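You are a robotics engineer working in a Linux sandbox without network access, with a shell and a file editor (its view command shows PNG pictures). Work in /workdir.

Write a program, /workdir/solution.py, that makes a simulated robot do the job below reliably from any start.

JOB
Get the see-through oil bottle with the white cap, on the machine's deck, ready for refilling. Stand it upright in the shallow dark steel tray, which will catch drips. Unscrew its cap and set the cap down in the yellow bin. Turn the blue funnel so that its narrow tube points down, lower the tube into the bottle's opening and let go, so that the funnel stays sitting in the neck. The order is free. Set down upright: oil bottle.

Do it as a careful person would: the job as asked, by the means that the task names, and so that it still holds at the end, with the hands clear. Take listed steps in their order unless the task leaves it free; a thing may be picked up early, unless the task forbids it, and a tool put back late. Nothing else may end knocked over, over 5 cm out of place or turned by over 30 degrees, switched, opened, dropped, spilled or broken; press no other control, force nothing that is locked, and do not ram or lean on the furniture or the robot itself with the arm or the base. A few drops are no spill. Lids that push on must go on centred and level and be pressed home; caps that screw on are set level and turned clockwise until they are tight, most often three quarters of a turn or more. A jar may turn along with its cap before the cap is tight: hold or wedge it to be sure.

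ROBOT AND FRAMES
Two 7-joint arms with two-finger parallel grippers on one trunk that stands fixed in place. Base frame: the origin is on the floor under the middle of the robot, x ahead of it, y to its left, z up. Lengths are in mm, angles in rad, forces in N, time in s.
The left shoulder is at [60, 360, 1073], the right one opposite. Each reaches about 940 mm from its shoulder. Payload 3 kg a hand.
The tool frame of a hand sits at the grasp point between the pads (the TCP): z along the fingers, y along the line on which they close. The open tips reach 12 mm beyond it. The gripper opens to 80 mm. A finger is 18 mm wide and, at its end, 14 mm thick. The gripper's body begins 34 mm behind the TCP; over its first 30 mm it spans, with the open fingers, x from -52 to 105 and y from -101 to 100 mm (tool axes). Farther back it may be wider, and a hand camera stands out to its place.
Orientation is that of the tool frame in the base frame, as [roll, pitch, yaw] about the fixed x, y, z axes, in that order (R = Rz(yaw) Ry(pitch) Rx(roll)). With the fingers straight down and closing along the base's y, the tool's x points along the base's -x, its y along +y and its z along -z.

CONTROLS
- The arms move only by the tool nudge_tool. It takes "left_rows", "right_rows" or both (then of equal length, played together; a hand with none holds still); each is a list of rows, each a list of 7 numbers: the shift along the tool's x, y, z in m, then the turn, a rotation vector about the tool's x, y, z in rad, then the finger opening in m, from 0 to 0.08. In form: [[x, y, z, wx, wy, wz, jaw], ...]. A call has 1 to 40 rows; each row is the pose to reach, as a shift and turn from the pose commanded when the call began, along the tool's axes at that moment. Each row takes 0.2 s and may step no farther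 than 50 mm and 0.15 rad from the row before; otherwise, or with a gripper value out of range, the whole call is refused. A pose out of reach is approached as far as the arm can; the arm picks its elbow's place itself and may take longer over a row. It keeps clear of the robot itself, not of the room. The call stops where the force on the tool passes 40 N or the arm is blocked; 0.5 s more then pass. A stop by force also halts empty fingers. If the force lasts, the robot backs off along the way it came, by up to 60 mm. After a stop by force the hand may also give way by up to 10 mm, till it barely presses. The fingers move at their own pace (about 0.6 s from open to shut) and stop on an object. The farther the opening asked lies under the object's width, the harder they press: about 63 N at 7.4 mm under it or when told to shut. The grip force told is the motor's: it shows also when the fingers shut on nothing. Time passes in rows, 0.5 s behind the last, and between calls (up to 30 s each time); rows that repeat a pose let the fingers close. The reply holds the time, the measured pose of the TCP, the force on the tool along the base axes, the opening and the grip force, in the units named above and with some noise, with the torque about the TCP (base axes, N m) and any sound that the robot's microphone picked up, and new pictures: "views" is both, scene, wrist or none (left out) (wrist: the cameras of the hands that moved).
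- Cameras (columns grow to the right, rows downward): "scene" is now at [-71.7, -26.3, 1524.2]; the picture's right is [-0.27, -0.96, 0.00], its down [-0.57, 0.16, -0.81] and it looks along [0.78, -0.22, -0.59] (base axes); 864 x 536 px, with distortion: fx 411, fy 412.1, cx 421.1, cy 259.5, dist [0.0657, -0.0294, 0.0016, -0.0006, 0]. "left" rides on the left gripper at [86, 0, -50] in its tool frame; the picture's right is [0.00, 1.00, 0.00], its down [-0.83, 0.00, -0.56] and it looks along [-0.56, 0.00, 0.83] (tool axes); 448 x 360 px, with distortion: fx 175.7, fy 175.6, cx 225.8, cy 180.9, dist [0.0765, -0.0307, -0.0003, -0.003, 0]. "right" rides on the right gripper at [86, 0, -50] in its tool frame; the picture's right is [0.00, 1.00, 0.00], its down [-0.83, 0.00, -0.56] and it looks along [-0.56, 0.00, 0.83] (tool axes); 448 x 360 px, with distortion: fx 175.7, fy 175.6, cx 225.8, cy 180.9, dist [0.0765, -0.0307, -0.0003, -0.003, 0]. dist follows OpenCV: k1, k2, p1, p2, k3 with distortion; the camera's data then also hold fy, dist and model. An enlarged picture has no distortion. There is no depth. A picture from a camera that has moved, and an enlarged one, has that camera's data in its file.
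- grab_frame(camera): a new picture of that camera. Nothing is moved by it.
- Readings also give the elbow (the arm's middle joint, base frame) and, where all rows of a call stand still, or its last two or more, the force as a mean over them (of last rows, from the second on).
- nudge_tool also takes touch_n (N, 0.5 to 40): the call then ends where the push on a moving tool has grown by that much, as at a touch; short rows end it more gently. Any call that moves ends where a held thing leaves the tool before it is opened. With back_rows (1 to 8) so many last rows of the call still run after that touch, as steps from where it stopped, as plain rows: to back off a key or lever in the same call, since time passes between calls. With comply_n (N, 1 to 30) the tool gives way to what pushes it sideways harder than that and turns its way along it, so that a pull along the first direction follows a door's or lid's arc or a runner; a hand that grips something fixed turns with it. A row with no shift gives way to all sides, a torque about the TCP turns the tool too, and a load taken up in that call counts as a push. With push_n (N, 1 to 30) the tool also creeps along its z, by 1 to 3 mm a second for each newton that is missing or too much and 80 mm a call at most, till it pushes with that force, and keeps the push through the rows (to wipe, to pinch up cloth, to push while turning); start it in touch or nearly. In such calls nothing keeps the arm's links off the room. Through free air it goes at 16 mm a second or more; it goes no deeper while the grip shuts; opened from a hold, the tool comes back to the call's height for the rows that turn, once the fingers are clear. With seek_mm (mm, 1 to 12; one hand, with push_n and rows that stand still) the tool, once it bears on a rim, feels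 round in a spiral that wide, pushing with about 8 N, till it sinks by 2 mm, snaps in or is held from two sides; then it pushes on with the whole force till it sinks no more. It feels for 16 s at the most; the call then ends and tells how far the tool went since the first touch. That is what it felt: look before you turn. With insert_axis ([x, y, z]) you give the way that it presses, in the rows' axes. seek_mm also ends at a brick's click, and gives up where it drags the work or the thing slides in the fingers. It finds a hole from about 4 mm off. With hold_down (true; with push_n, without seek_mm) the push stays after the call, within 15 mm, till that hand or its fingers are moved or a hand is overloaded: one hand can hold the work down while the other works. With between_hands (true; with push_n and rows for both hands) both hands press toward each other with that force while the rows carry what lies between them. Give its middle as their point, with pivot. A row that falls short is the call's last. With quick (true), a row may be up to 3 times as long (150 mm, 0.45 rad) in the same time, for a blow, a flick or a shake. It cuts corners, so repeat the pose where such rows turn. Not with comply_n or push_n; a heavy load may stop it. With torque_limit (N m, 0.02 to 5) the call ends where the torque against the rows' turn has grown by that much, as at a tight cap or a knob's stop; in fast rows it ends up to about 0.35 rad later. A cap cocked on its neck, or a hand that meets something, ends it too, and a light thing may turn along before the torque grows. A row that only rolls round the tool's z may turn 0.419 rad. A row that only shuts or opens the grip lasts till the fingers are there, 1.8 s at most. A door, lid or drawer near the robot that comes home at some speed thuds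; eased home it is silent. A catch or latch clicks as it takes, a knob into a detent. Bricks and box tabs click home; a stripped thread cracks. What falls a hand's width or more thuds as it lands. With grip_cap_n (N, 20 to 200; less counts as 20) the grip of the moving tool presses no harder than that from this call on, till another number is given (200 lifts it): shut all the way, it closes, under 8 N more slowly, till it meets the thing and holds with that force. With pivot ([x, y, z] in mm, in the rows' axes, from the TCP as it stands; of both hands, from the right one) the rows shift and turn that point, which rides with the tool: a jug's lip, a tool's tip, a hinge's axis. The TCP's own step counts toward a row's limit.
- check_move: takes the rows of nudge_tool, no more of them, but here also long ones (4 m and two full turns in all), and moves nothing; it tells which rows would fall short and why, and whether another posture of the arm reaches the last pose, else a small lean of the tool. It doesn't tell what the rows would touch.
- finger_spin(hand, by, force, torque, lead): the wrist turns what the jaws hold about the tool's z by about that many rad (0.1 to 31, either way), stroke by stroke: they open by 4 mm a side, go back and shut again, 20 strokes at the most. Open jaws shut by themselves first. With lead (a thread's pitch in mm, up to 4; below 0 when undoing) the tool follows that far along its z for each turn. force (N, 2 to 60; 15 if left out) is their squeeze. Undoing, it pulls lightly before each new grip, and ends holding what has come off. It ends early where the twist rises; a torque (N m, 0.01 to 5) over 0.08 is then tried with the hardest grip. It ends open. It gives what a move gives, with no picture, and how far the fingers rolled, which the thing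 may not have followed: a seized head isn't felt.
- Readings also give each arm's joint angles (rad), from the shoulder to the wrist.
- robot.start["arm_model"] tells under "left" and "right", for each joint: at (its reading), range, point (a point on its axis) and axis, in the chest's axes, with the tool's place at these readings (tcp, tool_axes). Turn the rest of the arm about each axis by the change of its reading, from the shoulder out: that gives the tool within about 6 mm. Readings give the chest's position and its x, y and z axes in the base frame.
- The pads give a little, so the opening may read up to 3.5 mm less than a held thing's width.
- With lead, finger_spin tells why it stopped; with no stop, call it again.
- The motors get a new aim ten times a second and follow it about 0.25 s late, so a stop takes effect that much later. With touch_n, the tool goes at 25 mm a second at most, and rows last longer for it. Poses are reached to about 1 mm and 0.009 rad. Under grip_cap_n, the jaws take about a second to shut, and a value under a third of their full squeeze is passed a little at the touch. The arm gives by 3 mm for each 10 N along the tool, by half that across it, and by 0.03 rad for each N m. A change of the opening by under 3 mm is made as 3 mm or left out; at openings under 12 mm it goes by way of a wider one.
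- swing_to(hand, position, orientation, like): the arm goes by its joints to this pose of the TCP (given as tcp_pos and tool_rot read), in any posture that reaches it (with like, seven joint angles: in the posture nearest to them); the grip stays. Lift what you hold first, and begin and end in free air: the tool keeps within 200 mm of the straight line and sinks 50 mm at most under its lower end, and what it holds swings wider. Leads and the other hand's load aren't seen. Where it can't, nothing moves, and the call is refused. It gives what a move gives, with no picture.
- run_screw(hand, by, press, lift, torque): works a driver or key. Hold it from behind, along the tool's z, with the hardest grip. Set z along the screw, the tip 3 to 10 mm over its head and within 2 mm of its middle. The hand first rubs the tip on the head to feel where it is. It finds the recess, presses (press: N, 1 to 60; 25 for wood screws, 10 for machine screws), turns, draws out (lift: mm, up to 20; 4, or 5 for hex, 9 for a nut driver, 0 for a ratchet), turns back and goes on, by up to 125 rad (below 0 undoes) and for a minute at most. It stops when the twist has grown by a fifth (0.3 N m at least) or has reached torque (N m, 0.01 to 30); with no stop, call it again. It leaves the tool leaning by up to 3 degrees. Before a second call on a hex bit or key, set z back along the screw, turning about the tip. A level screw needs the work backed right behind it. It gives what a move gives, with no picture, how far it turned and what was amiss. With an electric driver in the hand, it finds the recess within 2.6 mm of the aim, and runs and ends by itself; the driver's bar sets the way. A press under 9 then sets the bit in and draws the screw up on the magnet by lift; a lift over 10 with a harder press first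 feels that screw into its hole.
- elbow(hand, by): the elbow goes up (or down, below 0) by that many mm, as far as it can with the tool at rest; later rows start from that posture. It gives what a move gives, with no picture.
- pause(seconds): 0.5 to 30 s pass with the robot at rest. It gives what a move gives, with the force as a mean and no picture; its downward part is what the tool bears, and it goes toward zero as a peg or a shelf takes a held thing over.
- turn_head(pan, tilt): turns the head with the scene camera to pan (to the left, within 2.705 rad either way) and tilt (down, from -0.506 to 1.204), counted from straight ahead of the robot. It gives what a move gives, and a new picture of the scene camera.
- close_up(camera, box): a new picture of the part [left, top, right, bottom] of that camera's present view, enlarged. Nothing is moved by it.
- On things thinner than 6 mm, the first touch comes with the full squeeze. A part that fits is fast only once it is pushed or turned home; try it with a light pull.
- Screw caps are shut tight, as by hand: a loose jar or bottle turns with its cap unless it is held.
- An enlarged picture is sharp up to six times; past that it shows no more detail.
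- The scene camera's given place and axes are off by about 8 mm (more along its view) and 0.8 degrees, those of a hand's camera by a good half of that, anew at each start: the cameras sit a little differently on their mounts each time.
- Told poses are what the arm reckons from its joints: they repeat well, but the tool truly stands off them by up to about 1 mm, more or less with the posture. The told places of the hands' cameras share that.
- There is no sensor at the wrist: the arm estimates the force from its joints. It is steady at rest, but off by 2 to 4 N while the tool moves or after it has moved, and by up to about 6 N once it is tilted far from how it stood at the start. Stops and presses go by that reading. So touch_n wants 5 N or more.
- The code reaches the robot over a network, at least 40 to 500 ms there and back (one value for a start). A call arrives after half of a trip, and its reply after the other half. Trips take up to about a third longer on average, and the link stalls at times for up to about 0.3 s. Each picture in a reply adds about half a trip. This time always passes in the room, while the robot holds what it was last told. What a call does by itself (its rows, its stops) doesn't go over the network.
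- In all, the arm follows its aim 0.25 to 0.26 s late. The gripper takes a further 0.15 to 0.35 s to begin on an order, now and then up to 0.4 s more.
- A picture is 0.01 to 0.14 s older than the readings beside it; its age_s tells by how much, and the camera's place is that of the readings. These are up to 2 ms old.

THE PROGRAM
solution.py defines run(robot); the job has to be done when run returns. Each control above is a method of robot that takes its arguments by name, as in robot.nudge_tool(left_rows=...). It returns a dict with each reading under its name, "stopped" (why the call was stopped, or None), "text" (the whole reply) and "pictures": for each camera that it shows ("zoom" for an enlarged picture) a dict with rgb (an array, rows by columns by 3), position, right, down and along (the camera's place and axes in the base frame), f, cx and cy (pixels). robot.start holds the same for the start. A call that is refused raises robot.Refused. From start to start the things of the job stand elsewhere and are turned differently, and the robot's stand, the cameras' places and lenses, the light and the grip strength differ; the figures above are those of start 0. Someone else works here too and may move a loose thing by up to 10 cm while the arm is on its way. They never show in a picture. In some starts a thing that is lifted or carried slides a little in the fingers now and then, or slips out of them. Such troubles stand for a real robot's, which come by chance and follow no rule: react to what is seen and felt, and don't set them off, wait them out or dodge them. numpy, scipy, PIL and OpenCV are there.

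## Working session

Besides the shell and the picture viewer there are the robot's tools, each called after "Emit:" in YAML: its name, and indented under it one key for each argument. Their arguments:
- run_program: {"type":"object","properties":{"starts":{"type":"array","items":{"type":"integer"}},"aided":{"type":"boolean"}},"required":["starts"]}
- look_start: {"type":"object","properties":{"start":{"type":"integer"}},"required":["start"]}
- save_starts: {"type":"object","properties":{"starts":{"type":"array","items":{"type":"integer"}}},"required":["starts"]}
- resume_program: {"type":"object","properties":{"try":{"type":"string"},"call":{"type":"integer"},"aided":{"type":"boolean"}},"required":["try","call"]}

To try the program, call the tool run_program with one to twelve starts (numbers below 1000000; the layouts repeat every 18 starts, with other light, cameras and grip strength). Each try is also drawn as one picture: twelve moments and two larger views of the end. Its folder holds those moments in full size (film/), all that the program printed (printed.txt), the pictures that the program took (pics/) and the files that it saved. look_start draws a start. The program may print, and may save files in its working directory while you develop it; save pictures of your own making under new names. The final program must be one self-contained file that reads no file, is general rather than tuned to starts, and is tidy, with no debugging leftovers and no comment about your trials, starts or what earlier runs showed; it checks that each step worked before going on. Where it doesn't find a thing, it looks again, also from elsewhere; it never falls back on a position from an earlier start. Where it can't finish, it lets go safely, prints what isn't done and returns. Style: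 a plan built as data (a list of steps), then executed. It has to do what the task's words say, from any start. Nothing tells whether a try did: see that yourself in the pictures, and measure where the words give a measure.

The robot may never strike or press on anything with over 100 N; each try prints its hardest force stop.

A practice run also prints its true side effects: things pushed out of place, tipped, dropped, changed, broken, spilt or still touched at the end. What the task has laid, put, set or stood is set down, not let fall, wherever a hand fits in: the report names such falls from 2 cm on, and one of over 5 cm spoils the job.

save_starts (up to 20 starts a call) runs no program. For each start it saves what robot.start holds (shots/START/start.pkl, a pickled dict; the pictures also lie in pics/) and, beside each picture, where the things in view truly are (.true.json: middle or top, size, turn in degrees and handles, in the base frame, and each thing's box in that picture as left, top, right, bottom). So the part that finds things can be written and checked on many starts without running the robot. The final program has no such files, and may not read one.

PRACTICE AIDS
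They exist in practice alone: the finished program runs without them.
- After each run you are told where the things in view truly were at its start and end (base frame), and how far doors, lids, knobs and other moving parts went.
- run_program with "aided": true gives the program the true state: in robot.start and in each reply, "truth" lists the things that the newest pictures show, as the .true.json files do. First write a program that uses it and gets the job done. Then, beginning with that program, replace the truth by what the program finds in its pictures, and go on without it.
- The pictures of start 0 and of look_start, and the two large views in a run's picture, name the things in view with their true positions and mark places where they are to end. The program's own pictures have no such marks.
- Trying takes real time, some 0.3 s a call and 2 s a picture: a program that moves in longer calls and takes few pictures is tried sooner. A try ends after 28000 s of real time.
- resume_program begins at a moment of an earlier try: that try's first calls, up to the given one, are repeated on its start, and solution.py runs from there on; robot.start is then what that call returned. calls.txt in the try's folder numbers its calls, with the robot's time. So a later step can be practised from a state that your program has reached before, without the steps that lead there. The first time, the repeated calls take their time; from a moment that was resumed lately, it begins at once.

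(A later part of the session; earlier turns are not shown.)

Emit:
run_program:
  starts: [8,1]
  aided: true

```text
start 8: the program crashed; ended at 114 s after 38 calls; force stops 0; side effects: none; picture: runs/015_start8/film.png
truly, at the start (base frame, mm): lube oil bottle middle [909.0, -129.0, 959.0], turned -6.0 degrees; purge tray middle [790.0, 150.0, 880.0], turned 0.0 degrees; yellow regrind bin middle [805.0, -499.0, 910.0], turned -74.0 degrees; funnel middle [760.0, -70.0, 922.0], turned -90.0 degrees; oil bottle top [909.0, -129.0, 864.0], turned -6.0 degrees; lube oil bottle cap middle [909.0, -129.0, 1053.0], turned -6.0 degrees
truly, at the end (base frame, mm): lube oil bottle middle [748.0, 110.0, 963.0], turned 11.0 degrees; purge tray middle [790.0, 150.0, 880.0], turned 0.0 degrees; yellow regrind bin middle [805.0, -499.0, 910.0], turned -74.0 degrees; funnel middle [760.0, -70.0, 922.0], turned -90.0 degrees; oil bottle top [748.0, 110.0, 868.0], turned 11.0 degrees; lube oil bottle cap middle [748.0, 110.0, 1057.0], turned 11.0 degrees; work gloves middle [768.0, 448.0, 873.0], turned -85.0 degrees
truly, parts that move: injection unit slides from 0 (shut) to 240 (open) mm: 0 at the start, 0 to 0 on the way, 0 at the end
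Could not unscrew the cap: the left hand has no room to grip the bottle.
Traceback (most recent call last):
  File "solution.py", line 1132, in run
    step[1](job)
    ~~~~~~~^^^^^
  File "solution.py", line 1192, in g
    try: return f(job)
                ~^^^^^
  File "solution.py", line 926, in unscrew_cap
    self.take(left, "bottle", self.body_grasps, jaw=80, widths=(64, 76))
    ~~~~~~~~~^^^^^^^^^^^^^^^^^^^^^^^^^^^^^^^^^^^^^^^^^^^^^^^^^^^^^^^^^^^
  File "solution.py", line 849, in take
    self.reach(arm, name, grasps, jaw)
    ~~~~~~~~~~^^^^^^^^^^^^^^^^^^^^^^^^
  File "solution.py", line 837, in reach
    grasp, onward = self.choose(arm, name, grasps, jaw)
                    ~~~~~~~~~~~^^^^^^^^^^^^^^^^^^^^^^^^
  File "solution.py", line 831, in choose
    raise Trouble(f"the {arm.side} hand has no room to grip the {name}")
<run_path>.Trouble: the left hand has no room to grip the bottle

During handling of the above exception, another exception occurred:

Traceback (most recent call last):
  File "solution.py", line 1137, in run
    job.recover()
    ~~~~~~~~~~~^^
  File "solution.py", line 1107, in recover
    keep += ["cap"] * self.cap_in_bin() + ["funnel"] * ("bottle" in self.things and self.funnel_sits())
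                                          ~~~~~~~~~~~^~~~~~~~~~~~~~~~~~~~~~~~~~~~~~~~~~~~~~~~~~~~~~~~~~
TypeError: can't multiply sequence by non-int of type 'numpy.bool'

start 1: the program crashed; ended at 100 s after 38 calls; force stops 0; side effects: none; picture: runs/015_start1/film.png
truly, at the start (base frame, mm): lube oil bottle middle [880.0, -216.0, 959.0], turned -148.0 degrees; purge tray middle [749.0, 78.0, 880.0], turned -91.0 degrees; yellow regrind bin middle [842.0, -487.0, 910.0], turned -148.0 degrees; funnel middle [678.0, -183.0, 922.0], turned -100.0 degrees; oil bottle top [880.0, -216.0, 864.0], turned -148.0 degrees; lube oil bottle cap middle [880.0, -216.0, 1053.0], turned -148.0 degrees
truly, at the end (base frame, mm): lube oil bottle middle [746.0, 80.0, 963.0], turned -122.0 degrees; purge tray middle [749.0, 78.0, 880.0], turned -91.0 degrees; yellow regrind bin middle [842.0, -487.0, 910.0], turned -148.0 degrees; funnel middle [678.0, -183.0, 922.0], turned -100.0 degrees; oil bottle top [746.0, 80.0, 868.0], turned -122.0 degrees; lube oil bottle cap middle [746.0, 80.0, 1057.0], turned -122.0 degrees; work gloves middle [768.0, 398.0, 873.0], turned -85.0 degrees
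truly, parts that move: injection unit slides from 0 (shut) to 240 (open) mm: 0 at the start, 0 to 0 on the way, 0 at the end
Could not unscrew the cap: the left hand has no room to grip the bottle.
Traceback (most recent call last):
  File "solution.py", line 1132, in run
    step[1](job)
    ~~~~~~~^^^^^
  File "solution.py", line 1192, in g
    try: return f(job)
                ~^^^^^
  File "solution.py", line 926, in unscrew_cap
    self.take(left, "bottle", self.body_grasps, jaw=80, widths=(64, 76))
    ~~~~~~~~~^^^^^^^^^^^^^^^^^^^^^^^^^^^^^^^^^^^^^^^^^^^^^^^^^^^^^^^^^^^
  File "solution.py", line 849, in take
    self.reach(arm, name, grasps, jaw)
    ~~~~~~~~~~^^^^^^^^^^^^^^^^^^^^^^^^
  File "solution.py", line 837, in reach
    grasp, onward = self.choose(arm, name, grasps, jaw)
                    ~~~~~~~~~~~^^^^^^^^^^^^^^^^^^^^^^^^
  File "solution.py", line 831, in choose
    raise Trouble(f"the {arm.side} hand has no room to grip the {name}")
<run_path>.Trouble: the left hand has no room to grip the bottle

During handling of the above exception, another exception occurred:

Traceback (most recent call last):
  File "solution.py", line 1137, in run
    job.recover()
    ~~~~~~~~~~~^^
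  File "solution.py", line 1107, in recover
    keep += ["cap"] * self.cap_in_bin() + ["funnel"] * ("bottle" in self.things and self.funnel_sits())
                                          ~~~~~~~~~~~^~~~~~~~~~~~~~~~~~~~~~~~~~~~~~~~~~~~~~~~~~~~~~~~~~
TypeError: can't multiply sequence by non-int of type 'numpy.bool'
```

```bash
cd /workdir && ls && ls runs | tail -20 && cat mk.sh && wc -l src/* && cat src/a_head.py src/b_geo.py
```

```text
dev
mk.sh
pics
runs
shots
solution.py
src
src_old
start0
002_start0
003_start0
004_start0
005_start0
006_start0
007_start0
008_start0
009_start0
010_start8
011_start8
012_start8
013_start8
014_start0
014_start1
014_start2
014_start3
014_start4
014_start5
015_start1
015_start8
#!/bin/bash
cd /workdir
cat src/a_head.py src/b_geo.py src/c_arm.py src/d1_engine.py src/d2_sight.py src/e_job.py > solution.py
if [ "$1" = dev ]; then cat src/z_log.py >> solution.py; else sed -i '/^ *note(/d' solution.py; fi
python3 -B -c "import solution" && wc -l solution.py
   41 src/a_head.py
  139 src/b_geo.py
  218 src/c_arm.py
  220 src/d1_engine.py
  101 src/d2_sight.py
   51 src/d_truth.py
  421 src/e_job.py
   56 src/z_log.py
 1247 total
"""Get the oil bottle ready for refilling.

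The right hand stands the bottle in the tray, unscrews the cap while the left hand holds
the bottle, and sets the cap down in the bin. It then takes the funnel by its tube, turns
it over and passes it to the left hand, which lowers it into the neck by its rim.

Lengths are in mm. Headings, pitches and rolls are in degrees, all other angles in rad.
"""
import math
from itertools import product

import cv2
import numpy as np
from scipy.spatial import cKDTree
from scipy.spatial.transform import Rotation

UP = np.array([0.0, 0.0, 1.0])

# The machine. Its frame lies on the deck, under the middle of the yellow housing's front.
DECK = 860.0
HOUSING_WIDTH, HOUSING_LOW, HOUSING_HIGH = 682.0, 169.0, 642.0
HOUSING_X, RISER_X, DECK_EDGE_X = -13.0, 37.0, -333.0

# Round things as (radius, height) outlines; open boxes as length, width and height.
BOTTLE = np.array([(36, 0), (36, 112), (14.5, 168), (17, 178), (17, 201)], float)
FUNNEL = np.array([(57.5, 0), (8.5, 70), (6, 125)], float)
CAP = np.array([(17, -8), (17, 8)], float)
OUTLINES = {"bottle": BOTTLE, "funnel": FUNNEL, "cap": CAP}
BOXES = {"tray": (200.0, 300.0, 40.0), "bin": (200.0, 160.0, 100.0)}
BOX_FLOOR = 4.0
CAP_HEIGHT = 193.0      # of the cap's middle over the bottle's foot
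NECK_HEIGHT = 198.0
FUNNEL_SEAT = 63.0      # from the funnel's mouth to where its cone bears on the neck
CONE = math.radians(35)
EMPTY_WIDTH = 1.0       # shut fingers that read less than this hold nothing


class Trouble(Exception):
    """A step cannot go on as planned."""


# ---------------------------------------------------------------- geometry

def unit(v):
    return np.asarray(v, float) / np.linalg.norm(v)


def turn(vector):
    """The rotation matrix of a rotation vector."""
    x, y, z = vector
    angle = math.sqrt(x * x + y * y + z * z) + 1e-12
    K = np.array([[0, -z, y], [z, 0, -x], [-y, x, 0]]) / angle
    return np.eye(3) + math.sin(angle) * K + (1 - math.cos(angle)) * K @ K


def turn_vector(R):
    return Rotation.from_matrix(R).as_rotvec()


def yawed(degrees):
    return turn(UP * math.radians(degrees))


def axes(z, x):
    """The rotation with this z axis, and its x axis as near to x as can be."""
    z = unit(z)
    x = unit(x - z * (z @ x))
    return np.column_stack([x, np.cross(z, x), z])


def pointing(heading, pitch, roll=180):
    """Fingers along a heading, pitched down. The camera is on top at roll 0, below at 180."""
    return yawed(heading) @ turn([0, math.radians(90 + pitch), 0]) @ yawed(roll + 180)


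def heading_of(v):
    return math.degrees(math.atan2(v[1], v[0]))


class Pose:
    """A place and a rotation."""

    def __init__(self, p, R=np.eye(3)):
        self.p, self.R = np.array(p, float), np.array(R, float)
        self.x, self.y, self.z = self.R.T

    def __call__(self, points):
        return np.asarray(points) @ self.R.T + self.p

    def __matmul__(self, other):
        return Pose(self(other.p), self.R @ other.R)

    def inverse(self):
        return Pose(-self.R.T @ self.p, self.R.T)

    def shifted(self, shift):
        return Pose(self.p + shift, self.R)

    def raised(self, height):
        return self.shifted(height * UP)

    def backed(self, distance):
        return self.shifted(-distance * self.z)

    def distance(self, other):
        return float(np.linalg.norm(self.p - other.p))

    def angle(self, other):
        return float(np.linalg.norm(turn_vector(self.R.T @ other.R)))


def glide(a, b, step=35.0, long_way=False):
    """Poses on the straight line from a to b. The hand rolls the short or the long way."""
    axis = np.cross(a.z, b.z)
    swing = axis * math.atan2(np.linalg.norm(axis), a.z @ b.z) / (np.linalg.norm(axis) + 1e-12)
    roll = heading_of((turn(swing) @ a.R).T @ b.x)
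    if long_way:
        roll -= math.copysign(360, roll)
    angle = math.hypot(np.linalg.norm(swing), math.radians(roll))
    count = max(1, math.ceil(a.distance(b) / step), math.ceil(angle / 0.12))
    return [Pose(a.p + t * (b.p - a.p), turn(t * swing) @ a.R @ yawed(t * roll))
            for t in np.arange(1, count + 1) / count]


def through(poses, step=35.0):
    return [pose for a, b in zip(poses, poses[1:]) for pose in glide(a, b, step)]


def block(*spans, pitch=12.0):
    """Points on the faces of a box, given its x, y and z spans."""
    ticks = [np.linspace(a, b, math.ceil(abs(b - a) / pitch) + 1) for a, b in spans]
    points = np.array(list(product(*ticks)))
    return points[np.isclose(points[:, :, None], spans).any(axis=(1, 2))]


def rings(outline, count=16):
    """Points on the circles of a round thing."""
    angles = np.arange(count) * 2 * math.pi / count
    return np.array([(r * math.cos(a), r * math.sin(a), h) for r, h in outline for a in angles])


GRIPPER_BODY = np.vstack([
    block((-20, 20), (-90, 90), (-100, -34)),
    block((-16, 16), (-101, 101), (-104, -35)),
    block((-31, 31), (-31, 31), (-100, -85)),
    block((-52, -30), (-16, 16), (-82, -47)),
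    Pose([94, 0, -63], turn([0, -0.594, 0]))(block((-13, 13), (-13, 13), (-13, 13))),
    np.linspace([90, 0, -60], [25, 0, -97], 8)])
FINGER = np.vstack([block((-9, 9), (0, 14), (-7, 12)), block((-10, 10), (10, 26), (-34, -20))])


def hand_points(jaw):
    """Points on the hand, in the tool frame."""
    finger = FINGER + [0, jaw / 2, 0]
    return np.vstack([GRIPPER_BODY, finger, finger * [1, -1, 1]])


def outside_box(name, points):
    """How far points in a box's frame lie outside its walls (below 0: inside)."""
    length, width, _ = BOXES[name]
    return np.maximum(abs(points[..., 0]) - length / 2, abs(points[..., 1]) - width / 2)


def gaps(name, pose, points):
    """About how far each point is from a thing."""
    local = pose.inverse()(points)
    x, y, z = local.T
    if name == "machine":
        deck = np.maximum(z, DECK_EDGE_X - x)
        return np.minimum.reduce([deck, RISER_X - x, np.maximum(HOUSING_X - x, HOUSING_LOW - z)])
    if name in BOXES:
        across, above = abs(outside_box(name, local)) - 4, z - BOXES[name][2]
    else:
        radius, height = OUTLINES[name].T
        across = 0.85 * (np.hypot(x, y) - np.interp(z, height, radius))
        above = np.maximum(z - height[-1], height[0] - z)
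    corner = np.hypot(np.maximum(across, 0), np.maximum(above, 0))
    return corner + np.minimum(np.maximum(across, above), 0)
```

```bash
cd /workdir && cat src/c_arm.py
```

```text
# ---------------------------------------------------------------- arms

class Link:
    """The robot and its latest readings."""

    def __init__(self, robot):
        self.robot = robot
        self.readings = dict(robot.start)

    def call(self, control, **arguments):
        try:
            reply = getattr(self.robot, control)(**arguments)
        except self.robot.Refused as refusal:
            raise Trouble(f"{control} was refused: {refusal}") from None
        self.readings.update(reply)
        return reply


class Chain:
    """The joints of one arm, to foresee where a path takes them."""

    ELBOW_STRAIGHT = 0.47

    def __init__(self, start, side):
        model = start["arm_model"][side]
        chest = Pose(start["chest position"], np.transpose(start["chest axes"]))
        self.zero = np.array(model["at"])
        self.low, self.high = np.transpose(model["range"])
        self.low[3] = self.ELBOW_STRAIGHT
        self.axes = [unit(chest.R @ axis) for axis in model["axis"]]
        self.points = chest(model["point"])
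        self.tool = chest @ Pose(model["tcp"], axes(model["tool_axes"][2], np.array(model["tool_axes"][0])))
        self.shoulder = self.points[0]
        self.inward = 1 if side == "right" else -1

    def place(self, q):
        """Each joint's axis and point, and the tool's pose."""
        p, R, joints = np.zeros(3), np.eye(3), []
        for axis, point, angle in zip(self.axes, self.points, q - self.zero):
            joints.append((R @ axis, R @ point + p))
            R = R @ turn(axis * angle)
            p = joints[-1][1] - R @ point
        return (*np.swapaxes(joints, 0, 1), Pose(p, R) @ self.tool)

    def follow(self, q, path):
        """The joint angles along a path, or None if it leaves the reach."""
        postures = []
        for goal in path:
            for _ in range(12):
                joint_axes, points, tool = self.place(q)
                error = np.r_[(goal.p - tool.p) / 300, turn_vector(goal.R @ tool.R.T)]
                if abs(error).max() < 0.002:
                    break
                J = np.c_[np.cross(joint_axes, tool.p - points) / 300, joint_axes].T
                change = J.T @ np.linalg.solve(J @ J.T + 0.001 * np.eye(6), error)
                q = np.clip(q + change * min(1, 0.3 / abs(change).max()), self.low, self.high)
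            else:
                return None
            postures.append(q)
        return postures

    def slack(self, postures):
        """The least angle left to a joint's end."""
        return float(np.minimum(postures - self.low, self.high - postures).min())

    def balls(self, q):
        """Centres and radii of balls that cover the forearm and wrist."""
        joint_axes, points, tool = self.place(q)
        elbow, wrist = points[3], points[5]
        plate = 80 * self.inward * joint_axes[5]
        forearm = wrist + 130 * joint_axes[4] * np.sign(joint_axes[4] @ (elbow - wrist))
        centres = [elbow, (elbow + forearm) / 2, forearm, wrist, wrist + plate, forearm + 0.7 * plate,
                   tool.backed(240).p, tool.backed(190).p, tool.backed(135).p]
        return np.array(centres), np.array([75, 65, 60, 55, 48, 48, 52, 50, 50])


class Arm:
    """One arm: its readings, its moves and the planning of its paths."""

    def __init__(self, link, side, things):
        self.link, self.side, self.things = link, side, things
        self.chain = Chain(link.readings, side)
        camera = link.readings["pictures"][side]
        view = np.column_stack([camera["right"], camera["down"], camera["along"]])
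        self.mount = self.pose.inverse() @ Pose(camera["position"], view)
        self.aim = self.pose
        self.jaw = min(80.0, self.width)
        self.other = None
        self.load = None        # the name of the held thing
        self.inhand = None      # its pose in the tool frame

    def reading(self, name):
        return np.array(self.link.readings[f"{self.side}_{name}"], float)

    @property
    def pose(self):
        return Pose(self.reading("tcp_pos"), Rotation.from_euler("xyz", self.reading("tool_rot")).as_matrix())

    @property
    def width(self):
        return float(self.reading("gripper_width"))

    def heading_to(self, point):
        return heading_of(point - self.chain.shoulder)

    def hold(self, name):
        """Note that a thing now goes with the hand."""
        self.load, self.inhand = name, self.pose.inverse() @ self.things[name]

    def carrying(self, pose):
        """The tool's pose that puts the load in this pose."""
        return pose @ self.inhand.inverse()

    def play(self, path, touch=None, firm=False):
        """Move through the poses; tell whether a touch ended the move.

        A firm move, in contact, counts from the pose last commanded, not the one measured.
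        """
        if not firm:
            self.aim = self.pose
        options = {"touch_n": touch} if touch else {}
        while path:
            back = self.aim.inverse()
            count = next((k for k, pose in enumerate(path[:40]) if self.aim.angle(pose) > 2.8), 40)
            part, path = path[:count], path[count:]
            rows = [[*(shift.p / 1000), *turn_vector(shift.R), self.jaw / 1000]
                    for shift in (back @ pose for pose in part)]
            reply = self.link.call("nudge_tool", **{f"{self.side}_rows": np.array(rows).tolist()}, **options)
            stop = reply["stopped"]
            if "out of reach" in reply["text"] and (self.pose.distance(part[-1]) > 4 or self.pose.angle(part[-1]) > 0.04):
                stop = stop or "its goal is out of reach"
            self.aim = self.pose if stop else part[-1]
            self.mind_load()
            if stop and "as much as was asked" in stop:
                return True
            if stop:
                raise Trouble(f"the {self.side} hand stopped: {stop}")
        return False

    def mind_load(self):
        """Let the load's pose follow the hand, as long as the fingers are not empty."""
        name = self.load
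        if name and self.width < EMPTY_WIDTH:
            self.load = None
            del self.things[name]
            raise Trouble(f"the {name} has slipped out of the {self.side} hand")
        if name:
            self.things[name] = self.pose @ self.inhand

    def move(self, *goals, step=30.0, touch=None, firm=False):
        return self.play(through([self.aim if firm else self.pose, *goals], step), touch, firm)

    def grip(self, jaw):
        """Set the opening and wait for the fingers."""
        self.jaw = jaw
        self.play([self.aim] * 4, firm=True)
        return self.width

    def release(self, jaw):
        self.load = None
        self.grip(jaw)

    def clearance(self, path, postures=(), jaw=None, ignore=()):
        """The least gap that the hand, its load and the arm leave to the things and the other arm."""
        points = hand_points(max(self.width, self.jaw) if jaw is None else jaw)
        if self.load:
            points = np.vstack([points, self.inhand(rings(OUTLINES[self.load]))])
        points = np.vstack([pose(points) for pose in path])
        radii = np.zeros(len(points))
        for q in postures:
            centres, sizes = self.chain.balls(q)
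            points, radii = np.vstack([points, centres]), np.r_[radii, sizes - 8]
        found = [gaps(name, pose, points) for name, pose in self.things.items() if name not in (self.load, *ignore)]
        hand = cKDTree(self.other.pose(hand_points(self.other.width)))
        found.append(hand.query(points, distance_upper_bound=130)[0] - 10)
        for centre, size in zip(*self.other.chain.balls(self.other.reading("joint angles"))):
            found.append(np.linalg.norm(points - centre, axis=1) - size - 5)
        return float((np.min(found, axis=0) - radii).min())

    def route(self, goal, then=(), gap=15.0, slack=0.2, step=35.0):
        """A clear path to the goal from which the joints can go on through further poses."""
        start, joints = self.pose, self.reading("joint angles")
        at_goal = self.clearance([goal])
        if at_goal < 4:
            return None
        gap = min(gap, self.clearance([start]) - 1, at_goal - 1)
        slack = min(slack, self.chain.slack(joints) - 0.02)
        arm_gap = min(gap, 5, self.clearance([start], [joints]) - 1)
        for level, long_way in product((0, 1130, 1200, 1270), (False, True)):
            first, last = (self.lifted(pose, level) for pose in (start, goal))
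            path = glide(first, last, step, long_way)
            if level:
                path = glide(start, first, step) + path + glide(last, goal, step)
            if self.clearance(path) < gap:
                continue
            postures = self.chain.follow(joints, path + through([goal, *then]))
            if postures and self.chain.slack(postures) >= slack and self.clearance([goal], postures[::2]) >= arm_gap:
                return path
        return None

    def lifted(self, pose, level):
        """The pose raised to a level, and drawn in where that would stretch the arm."""
        rise = max(0.0, level - pose.p[2])
        out = (pose.p - self.chain.shoulder) * [1, 1, 0]
        return pose.raised(rise).shifted(-unit(out) * (0.35 * rise if np.linalg.norm(out) > 800 else 0))

    def try_go(self, goal, then=(), step=35.0):
        """Move to the goal by a clear path; tell whether there was one."""
        path = self.route(goal, then, step=step) or self.route(goal, then, gap=6, slack=0.05, step=step)
        if path:
            self.play(path)
        return bool(path)

    def go(self, goal, then=(), step=35.0):
        if not self.try_go(goal, then, step):
            raise Trouble(f"the {self.side} hand finds no clear way")
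```

```bash
cd /workdir && cat src/d1_engine.py src/d2_sight.py
```

```text
# ---------------------------------------------------------------- pictures

YELLOW, BLUE, WHITE = np.array([(0.4, 0.4, -0.8), (-0.9, -0.1, 1.0), (-0.1, 0.0, 0.8)])
TINTS = {"machine": YELLOW, "bin": YELLOW, "funnel": BLUE, "cap": WHITE, "fingers": -YELLOW}


def lathe(*outlines):
    return [rings(outline, 40) for outline in outlines]


def rounded(length, width, height):
    """Points round a level rectangle with rounded corners."""
    circle = rings([(8, height)], 20) @ yawed(9)
    return circle + np.sign(circle) * [length / 2 - 8, width / 2 - 8, 0]


def fingers(jaw, margin=0.0):
    """The convex parts of both fingers in the tool frame, grown by a margin."""
    parts = []
    for corners, side in product(FINGER_PIECES, (1, -1)):
        corners = corners + margin * np.sign(corners - corners.mean(0)) + [jaw / 2, 0]
        parts.append(np.array([(x, side * y, z) for x in (-6.4 - margin, 11 + margin) for y, z in corners]))
    return parts


# What the things look like: convex parts, each given by its corners.
FINGER_PIECES = np.array([[(-0.7, 7.6), (12.8, 7.6), (-0.7, -6.9), (12.8, -6.9)],
                          [(6.4, -6.9), (13.9, -6.9), (15.9, -25), (25.1, -25)],
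                          [(9.6, -25), (25.1, -25), (9.6, -40), (18.6, -40)]])
OPEN_BOTTLE = lathe([(32, 0), (36.3, 4), (36.3, 106), (35.7, 118), (31, 130), (13.4, 170)],
                    [(14, 160), (14, NECK_HEIGHT)], [(17, 180.7), (17, 182.3)])
TAB = np.array([(x, side * y, z) for x, y in ((55, 13), (72, 11), (77.5, 6)) for side in (1, -1) for z in (0, 2)])
LOOKS = {
    "machine": [np.array(list(product([0], (-HOUSING_WIDTH / 2, HOUSING_WIDTH / 2), (HOUSING_LOW, HOUSING_HIGH))))],
    "tray": [rounded(198, 297, 38)],
    "bin": [np.vstack([rounded(197, 159, 0), rounded(201, 163, 90)]),
            np.vstack([rounded(206, 166, 95), rounded(206, 166, 100)])],
    "funnel": lathe([(57, 0), (57.8, 6.5), (8, 73.4)], [(8.6, 66), (6, 125)]),
    "cap": lathe(CAP),
    "bottle": OPEN_BOTTLE + lathe(CAP + [0.2, CAP_HEIGHT + 0.6]),
}
TOPPLED = {"bottle": (36, 90), "funnel": (53, 113), "cap": (17, 90)}    # the origin's height, and the tilt


def contrast(name, inner, outer):
    """How well two colours fit the inside and outside of a thing's outline, from 0 to 1."""
    change = (inner - outer) / (30 + (inner + outer).mean(-1, keepdims=True) / 2)
    if name in TINTS:
        return np.tanh(np.maximum(change @ TINTS[name], 0) / 0.25)
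    stressed = 4 * change - 3 * change.mean(-1, keepdims=True)    # hue counts for more than brightness
    return np.tanh(np.linalg.norm(stressed, axis=-1) / 0.45)


class Picture:
    """A picture and its camera's pose. Blinds are convex things that block the view."""

    def __init__(self, raw, camera, blinds=()):
        self.camera = camera
        self.f = np.array([raw["f"], raw.get("fy", raw["f"])])
        self.centre = np.array([raw["cx"], raw["cy"]]) - 0.5
        self.dist = raw.get("dist", np.zeros(5))
        self.rgb = cv2.GaussianBlur(raw["rgb"].astype(np.float32), (0, 0), 0.8)
        self.size = np.array(self.rgb.shape[1::-1])
        self.clear = np.zeros(self.rgb.shape[:2], np.float32)
        self.clear[3:-3, 3:-3] = 1
        for corners in blinds:
            cv2.fillConvexPoly(self.clear, cv2.convexHull(self.pixels(corners).round().astype(np.int32)), 0)

    def rays(self, points):
        local = (points - self.camera.p) @ self.camera.R
        return local[..., :2] / np.maximum(local[..., 2:], 5)

    def pixels(self, points):
        rays = self.rays(points)
        k1, k2, p1, p2, k3 = self.dist
        near = np.clip(rays, -1.4, 1.4)
        square = np.minimum((near ** 2).sum(-1, keepdims=True), 2.6)
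        bend = square * (k1 + square * (k2 + square * k3)) + 2 * (near * [p2, p1]).sum(-1, keepdims=True)
        return self.centre + self.f * (rays + near * bend + square * [p2, p1])

    def scale(self, point):
        """Pixels to the millimetre at a point."""
        return self.f[0] / max(40.0, (point - self.camera.p) @ self.camera.z)

    @staticmethod
    def sample(image, pixels):
        grid = np.atleast_3d(pixels.T).T.astype(np.float32) if pixels.ndim < 3 else pixels.astype(np.float32)
        values = cv2.remap(image, grid.reshape(-1, pixels.shape[-2], 2), None, cv2.INTER_LINEAR,
                           borderMode=cv2.BORDER_REPLICATE)
        return values.reshape(pixels.shape[:-1] + image.shape[2:])

    def shows(self, points):
        """The share of the points that are in view."""
        return float(self.sample(self.clear, self.pixels(points)).mean())

    def outline(self, parts, pose, spacing=4.0):
        """Points on a thing's outline, in its own frame, and their outward normals in the picture."""
        hulls, points, normals = [], [], []
        for part in parts:
            flat = self.rays(pose(part)) * self.f
            order = cv2.convexHull(flat.astype(np.float32), returnPoints=False)[:, 0]
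            corners, sides = part[order], np.roll(flat[order], -1, 0) - flat[order]
            lengths = np.linalg.norm(sides, axis=1) + 1e-9
            outward = sides[:, ::-1] * [1, -1] / lengths[:, None]
            hulls.append((outward, (outward * flat[order]).sum(1)))
            ends = np.cumsum(np.minimum(lengths, 600))
            marks = np.arange(0.5, ends[-1], spacing)
            k = np.searchsorted(ends, marks)
            share = ((ends[k] - marks) / np.minimum(lengths[k], 600))[:, None]
            points.append(corners[k] * share + np.roll(corners, -1, 0)[k] * (1 - share))
            normals.append(outward[k])
        points, normals = np.vstack(points), np.vstack(normals)
        beyond = self.rays(pose(points)) * self.f + 0.5 * normals
        free = np.all([(beyond @ outward.T > offsets).any(1) for outward, offsets in hulls], axis=0)
        return points[free], normals[free]

    def match(self, name, pixels, normals, span):
        """The contrast across an outline at each of its points, and which of them are in view."""
        along = normals[..., ::-1] * [1, -1]
        inner, outer, before, after = (self.sample(self.rgb, pixels + span * way)
                                       for way in (-normals, normals, -along, along))
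        askew = np.linalg.norm(before - after, axis=-1) / (np.linalg.norm(inner - outer, axis=-1) + 1e-3)
        seen = self.sample(self.clear, pixels)
        return contrast(name, inner, outer) * np.clip(1.5 * (1 - askew), 0, 1) * seen, seen

    def edges(self, name, pixels, normals, reach):
        """How far out along each normal the best edge lies, and how strong it is."""
        offsets = np.linspace(-reach, reach, 2 * math.ceil(reach) + 1)
        line = pixels[:, None] + offsets[:, None] * normals[:, None]
        strength, _ = self.match(name, line, normals[:, None], 1.2)
        rise = np.arctanh(np.minimum(strength, 0.9999999))
        best = (rise * np.exp(-0.7 * (offsets / reach) ** 2)).argmax(1)
        rows, inside = np.arange(len(best)), np.clip(best, 1, len(offsets) - 2)
        before, peak, after = (rise[rows, inside + k] for k in (-1, 0, 1))
        fine = np.clip((after - before) / np.maximum(2 * (2 * peak - before - after), 1e-6), -1, 1)
        return offsets[inside] + fine * (offsets[1] - offsets[0]), strength[rows, best] * (best == inside)


def nudged(pose, change):
    return Pose(pose.p + change[:3], turn(change[3:]) @ pose.R)


def fit(pictures, name, parts, guess, freedom, doubt):
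    """Lay a thing's outline on the edges in the pictures; give the share that fits, and the pose.

    freedom holds the spread allowed to each shift and turn; doubt is how far off the guess may be.
    """
    freedom, state = np.array(freedom, float), np.zeros(6)
    for narrowing in (1, 1, 0.6, 0.35, 0.2, 0.1, 0, 0):
        pose = nudged(guess, state * freedom)
        rows, errors, weights, scopes, in_view = [], [], [], [], 0
        for picture in pictures:
            points, normals = picture.outline(parts, pose)
            if len(points) < 3:
                continue
            pixels = picture.pixels(pose(points))
            reach = max(3.0, narrowing * doubt * picture.scale(pose(points).mean(0)))
            offsets, strength = picture.edges(name, pixels, normals, reach)
            moves = [picture.pixels(nudged(pose, 0.001 * change)(points)) - pixels for change in np.diag(freedom)]
            rows.append((np.array(moves) * normals).sum(-1).T * 1000)
            errors.append(offsets)
            weights.append(strength)
            scopes.append(np.full(len(points), reach / 3))
            in_view += picture.sample(picture.clear, pixels).sum()
        if in_view < 8:
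            return 0.0, pose
        J, errors, weights, scopes = (np.concatenate(a) for a in (rows, errors, weights, scopes))
        step = np.zeros(6)
        for _ in range(5):
            trust = weights / (1 + ((errors - J @ step) / scopes) ** 2) ** 2 / 4
            step = np.linalg.solve(J.T @ (trust[:, None] * J) + np.eye(6), J.T @ (trust * errors) - state)
        state = state + step
    fitting = np.minimum(1, weights / 0.4) * (abs(errors - J @ step) < 1.5)
    pose = nudged(guess, state * freedom)
    shown = max(picture.shows(pose(np.vstack(parts))) for picture in pictures)
    return float(fitting.sum() / (in_view + 3)) * min(1, 3 * shown), pose


def best_fit(pictures, name, parts, guesses, freedom, doubt):
    return max((fit(pictures, name, parts, guess, freedom, doubt) for guess in guesses), key=lambda found: found[0])


def with_tab(pictures, funnel):
    """The funnel's pose, turned so that its x axis points to the tab if that is in view."""
    best = 0.6, funnel
    for picture, yaw in product(pictures, range(0, 360, 6)):
        pose = funnel @ Pose([0, 0, 0], yawed(yaw))
        points, normals = picture.outline([TAB, LOOKS["funnel"][0]], pose, 2.0)
        on_tab = points[:, 0] > 62
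        if on_tab.sum() > 3:
            span = max(1.2, 3 * picture.scale(pose.p))
            strength, _ = picture.match("funnel", picture.pixels(pose(points[on_tab])), normals[on_tab], span)
            best = max(best, (strength.sum() / (on_tab.sum() + 3), pose), key=lambda entry: entry[0])
    return best[1]


def scan(picture, name, parts, rests, low, high, step):
    """The likeliest poses of a thing between two corners of the deck, given how it may rest."""
    tile = np.array(list(product(np.arange(-4, 5) * step, np.arange(-4, 5) * step, [0])))
    counts = np.ceil((np.subtract(high, low)) / (9 * step)).astype(int)
    middles = [(a + b) / 2 + (np.arange(n) - (n - 1) / 2) * 9 * step for a, b, n in zip(low, high, counts)]
    corners, found = np.vstack(parts), []
    for x, y in product(*middles):
        best = (0.0, None)
        for rest in rests:
            pose = rest.shifted([x, y, 0])
            if not picture.shows(pose(corners)):
                continue
            points, normals = picture.outline(parts, pose, 7.0)
            if len(points) > 5:
                span = max(1.2, 0.7 * step * picture.scale(pose(points).mean(0)))
                strength, seen = picture.match(name, picture.pixels(pose(points) + tile[:, None]), normals, span)
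                scores = strength.sum(1) / (seen.sum(1) + 0.3 * (1 - seen).sum(1) + 3)
                if scores.max() > best[0]:
                    best = scores.max(), pose.shifted(tile[scores.argmax()])
        if best[1]:
            found.append(best)
    return [pose for _, pose in sorted(found, key=lambda entry: -entry[0])]


def resting_poses(name, toppled=False):
    """The ways in which a thing may rest on the deck."""
    if toppled:
        height, tilt = TOPPLED[name]
        lying = turn([0, math.radians(tilt), 0])
        return [Pose([0, 0, DECK + height], yawed(yaw) @ lying) for yaw in range(0, 360, 12)]
    yaws = range(0, 180, 6) if name in BOXES else [0]
    return [Pose([0, 0, DECK + (CAP[1, 1] if name == "cap" else 0)], yawed(yaw)) for yaw in yaws]


def upright(pose):
    return pose.z[2] > 0.98


class Sight:
    """Finds things with the hand cameras and keeps their poses up to date."""

    LIKELY, SURE = 0.6, 0.8     # shares of an outline that must fit

    def __init__(self, link, things):
        self.link, self.things = link, things
        self.looks = dict(LOOKS)

    def picture(self, arm):
        raw = self.link.call("grab_frame", camera=arm.side)["pictures"][arm.side]
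        blinds = [*fingers(arm.width, 1.5), block((-20, 24), (-90, 90), (-40, -33), pitch=30)]
        return Picture(raw, arm.pose @ arm.mount, [arm.pose(part) for part in blinds])

    def calibrate(self, arm):
        """Find how the camera sits on the hand, from the shut fingers in front of the housing."""
        arm.grip(0)
        pixels = Picture(self.link.robot.start["pictures"][arm.side], arm.mount).pixels(np.vstack(fingers(0)[:4]))
        box = [*(pixels.min(0) - 20), *(pixels.max(0) + [20, 0])]
        raw = self.link.call("close_up", camera=arm.side, box=[int(edge) for edge in box])["pictures"]["zoom"]
        arm.grip(80)
        parts = [arm.mount.inverse()(part) for part in fingers(0)]
        guesses = [Pose([x, y, 0]) for x, y in product((-5, 0, 5), repeat=2)]
        share, pose = best_fit([Picture(raw, Pose([0, 0, 0]))], "fingers", parts, guesses, [4] * 3 + [0.006] * 3, 5)
        if share > self.LIKELY:
            arm.mount = arm.mount @ pose.inverse()
        return share > self.LIKELY

    def settled(self, name, pose):
        """The pose of an upright thing, put on the deck or on the floor of the box that it is in."""
        boxed = name in OUTLINES and any(outside_box(box, self.things[box].inverse()(pose.p)) < 0
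                                         for box in BOXES if box in self.things)
        return pose.raised(resting_poses(name)[0].p[2] + BOX_FLOOR * boxed - pose.p[2])

    def refine(self, pictures, name, guess):
        """Fit a thing that rests on the deck."""
        if name == "machine":
            freedom = [30, 30, 0, 0, 0, 0]
        elif upright(guess):
            guess, freedom = self.settled(name, guess), [20, 20, 0.7, 0, 0, 0.2 * (name in BOXES)]
        else:
            freedom = [20, 20, 10, 0.2, 0.2, 0.3]
        return fit(pictures, name, self.looks[name], guess, freedom, 6 if name == "cap" else 12)

    def search(self, pictures, name, low, high, toppled=False):
        """Fits of a thing between two corners of the deck."""
        rests, step = resting_poses(name, toppled), 4 if name == "cap" else 8
        return [self.refine(pictures, name, guess) for picture in pictures
                for guess in scan(picture, name, self.looks[name], rests, low, high, step)[:5]]

    def accept(self, pictures, name, fits):
        """Take the best fit as the thing's pose, if it is good enough."""
        share, pose = max(fits, key=lambda found: found[0], default=(0, None))
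        if share > self.LIKELY:
            self.things[name] = with_tab(pictures, pose) if name == "funnel" else pose
        return share > self.LIKELY

    def find(self, pictures, name):
        """Look for a thing all over the deck."""
        corners = [(850, -480), (1150, -180)]
        if name != "machine":
            corners = self.things["machine"]([(DECK_EDGE_X, -380, 0), (RISER_X, 700, 0)])[:, :2]
        fits = self.search(pictures, name, *corners)
        if name in TOPPLED and not any(share > self.SURE for share, _ in fits):
            fits += self.search(pictures, name, *corners, toppled=True)
        return self.accept(pictures, name, fits)

    def check(self, pictures, name):
        """Look for a thing where it was last, and near there."""
        pose = self.things[name]
        share, found = self.refine(pictures, name, pose)
        fits = [(share + 0.05, found)]
        if share < self.SURE:
            fits += self.search(pictures, name, pose.p[:2] - 130, pose.p[:2] + 130, not upright(pose))
        return self.accept(pictures, name, fits)

    def track(self, pictures, name, tool):
        """Look for a thing that is off the deck and may have swung about a tool's pads."""
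        inhand, fits = tool.inverse() @ self.things[name], []
        for swing in (0, 0.15, -0.15, 0.35, -0.35):
            guess = tool @ Pose([0, 0, 0], turn([0, swing, 0])) @ inhand
            fits.append(fit(pictures, name, self.looks[name], guess, [10] * 3 + [0.15] * 3, 10))
            if fits[-1][0] > self.SURE:
                break
        return self.accept(pictures, name, fits)
```

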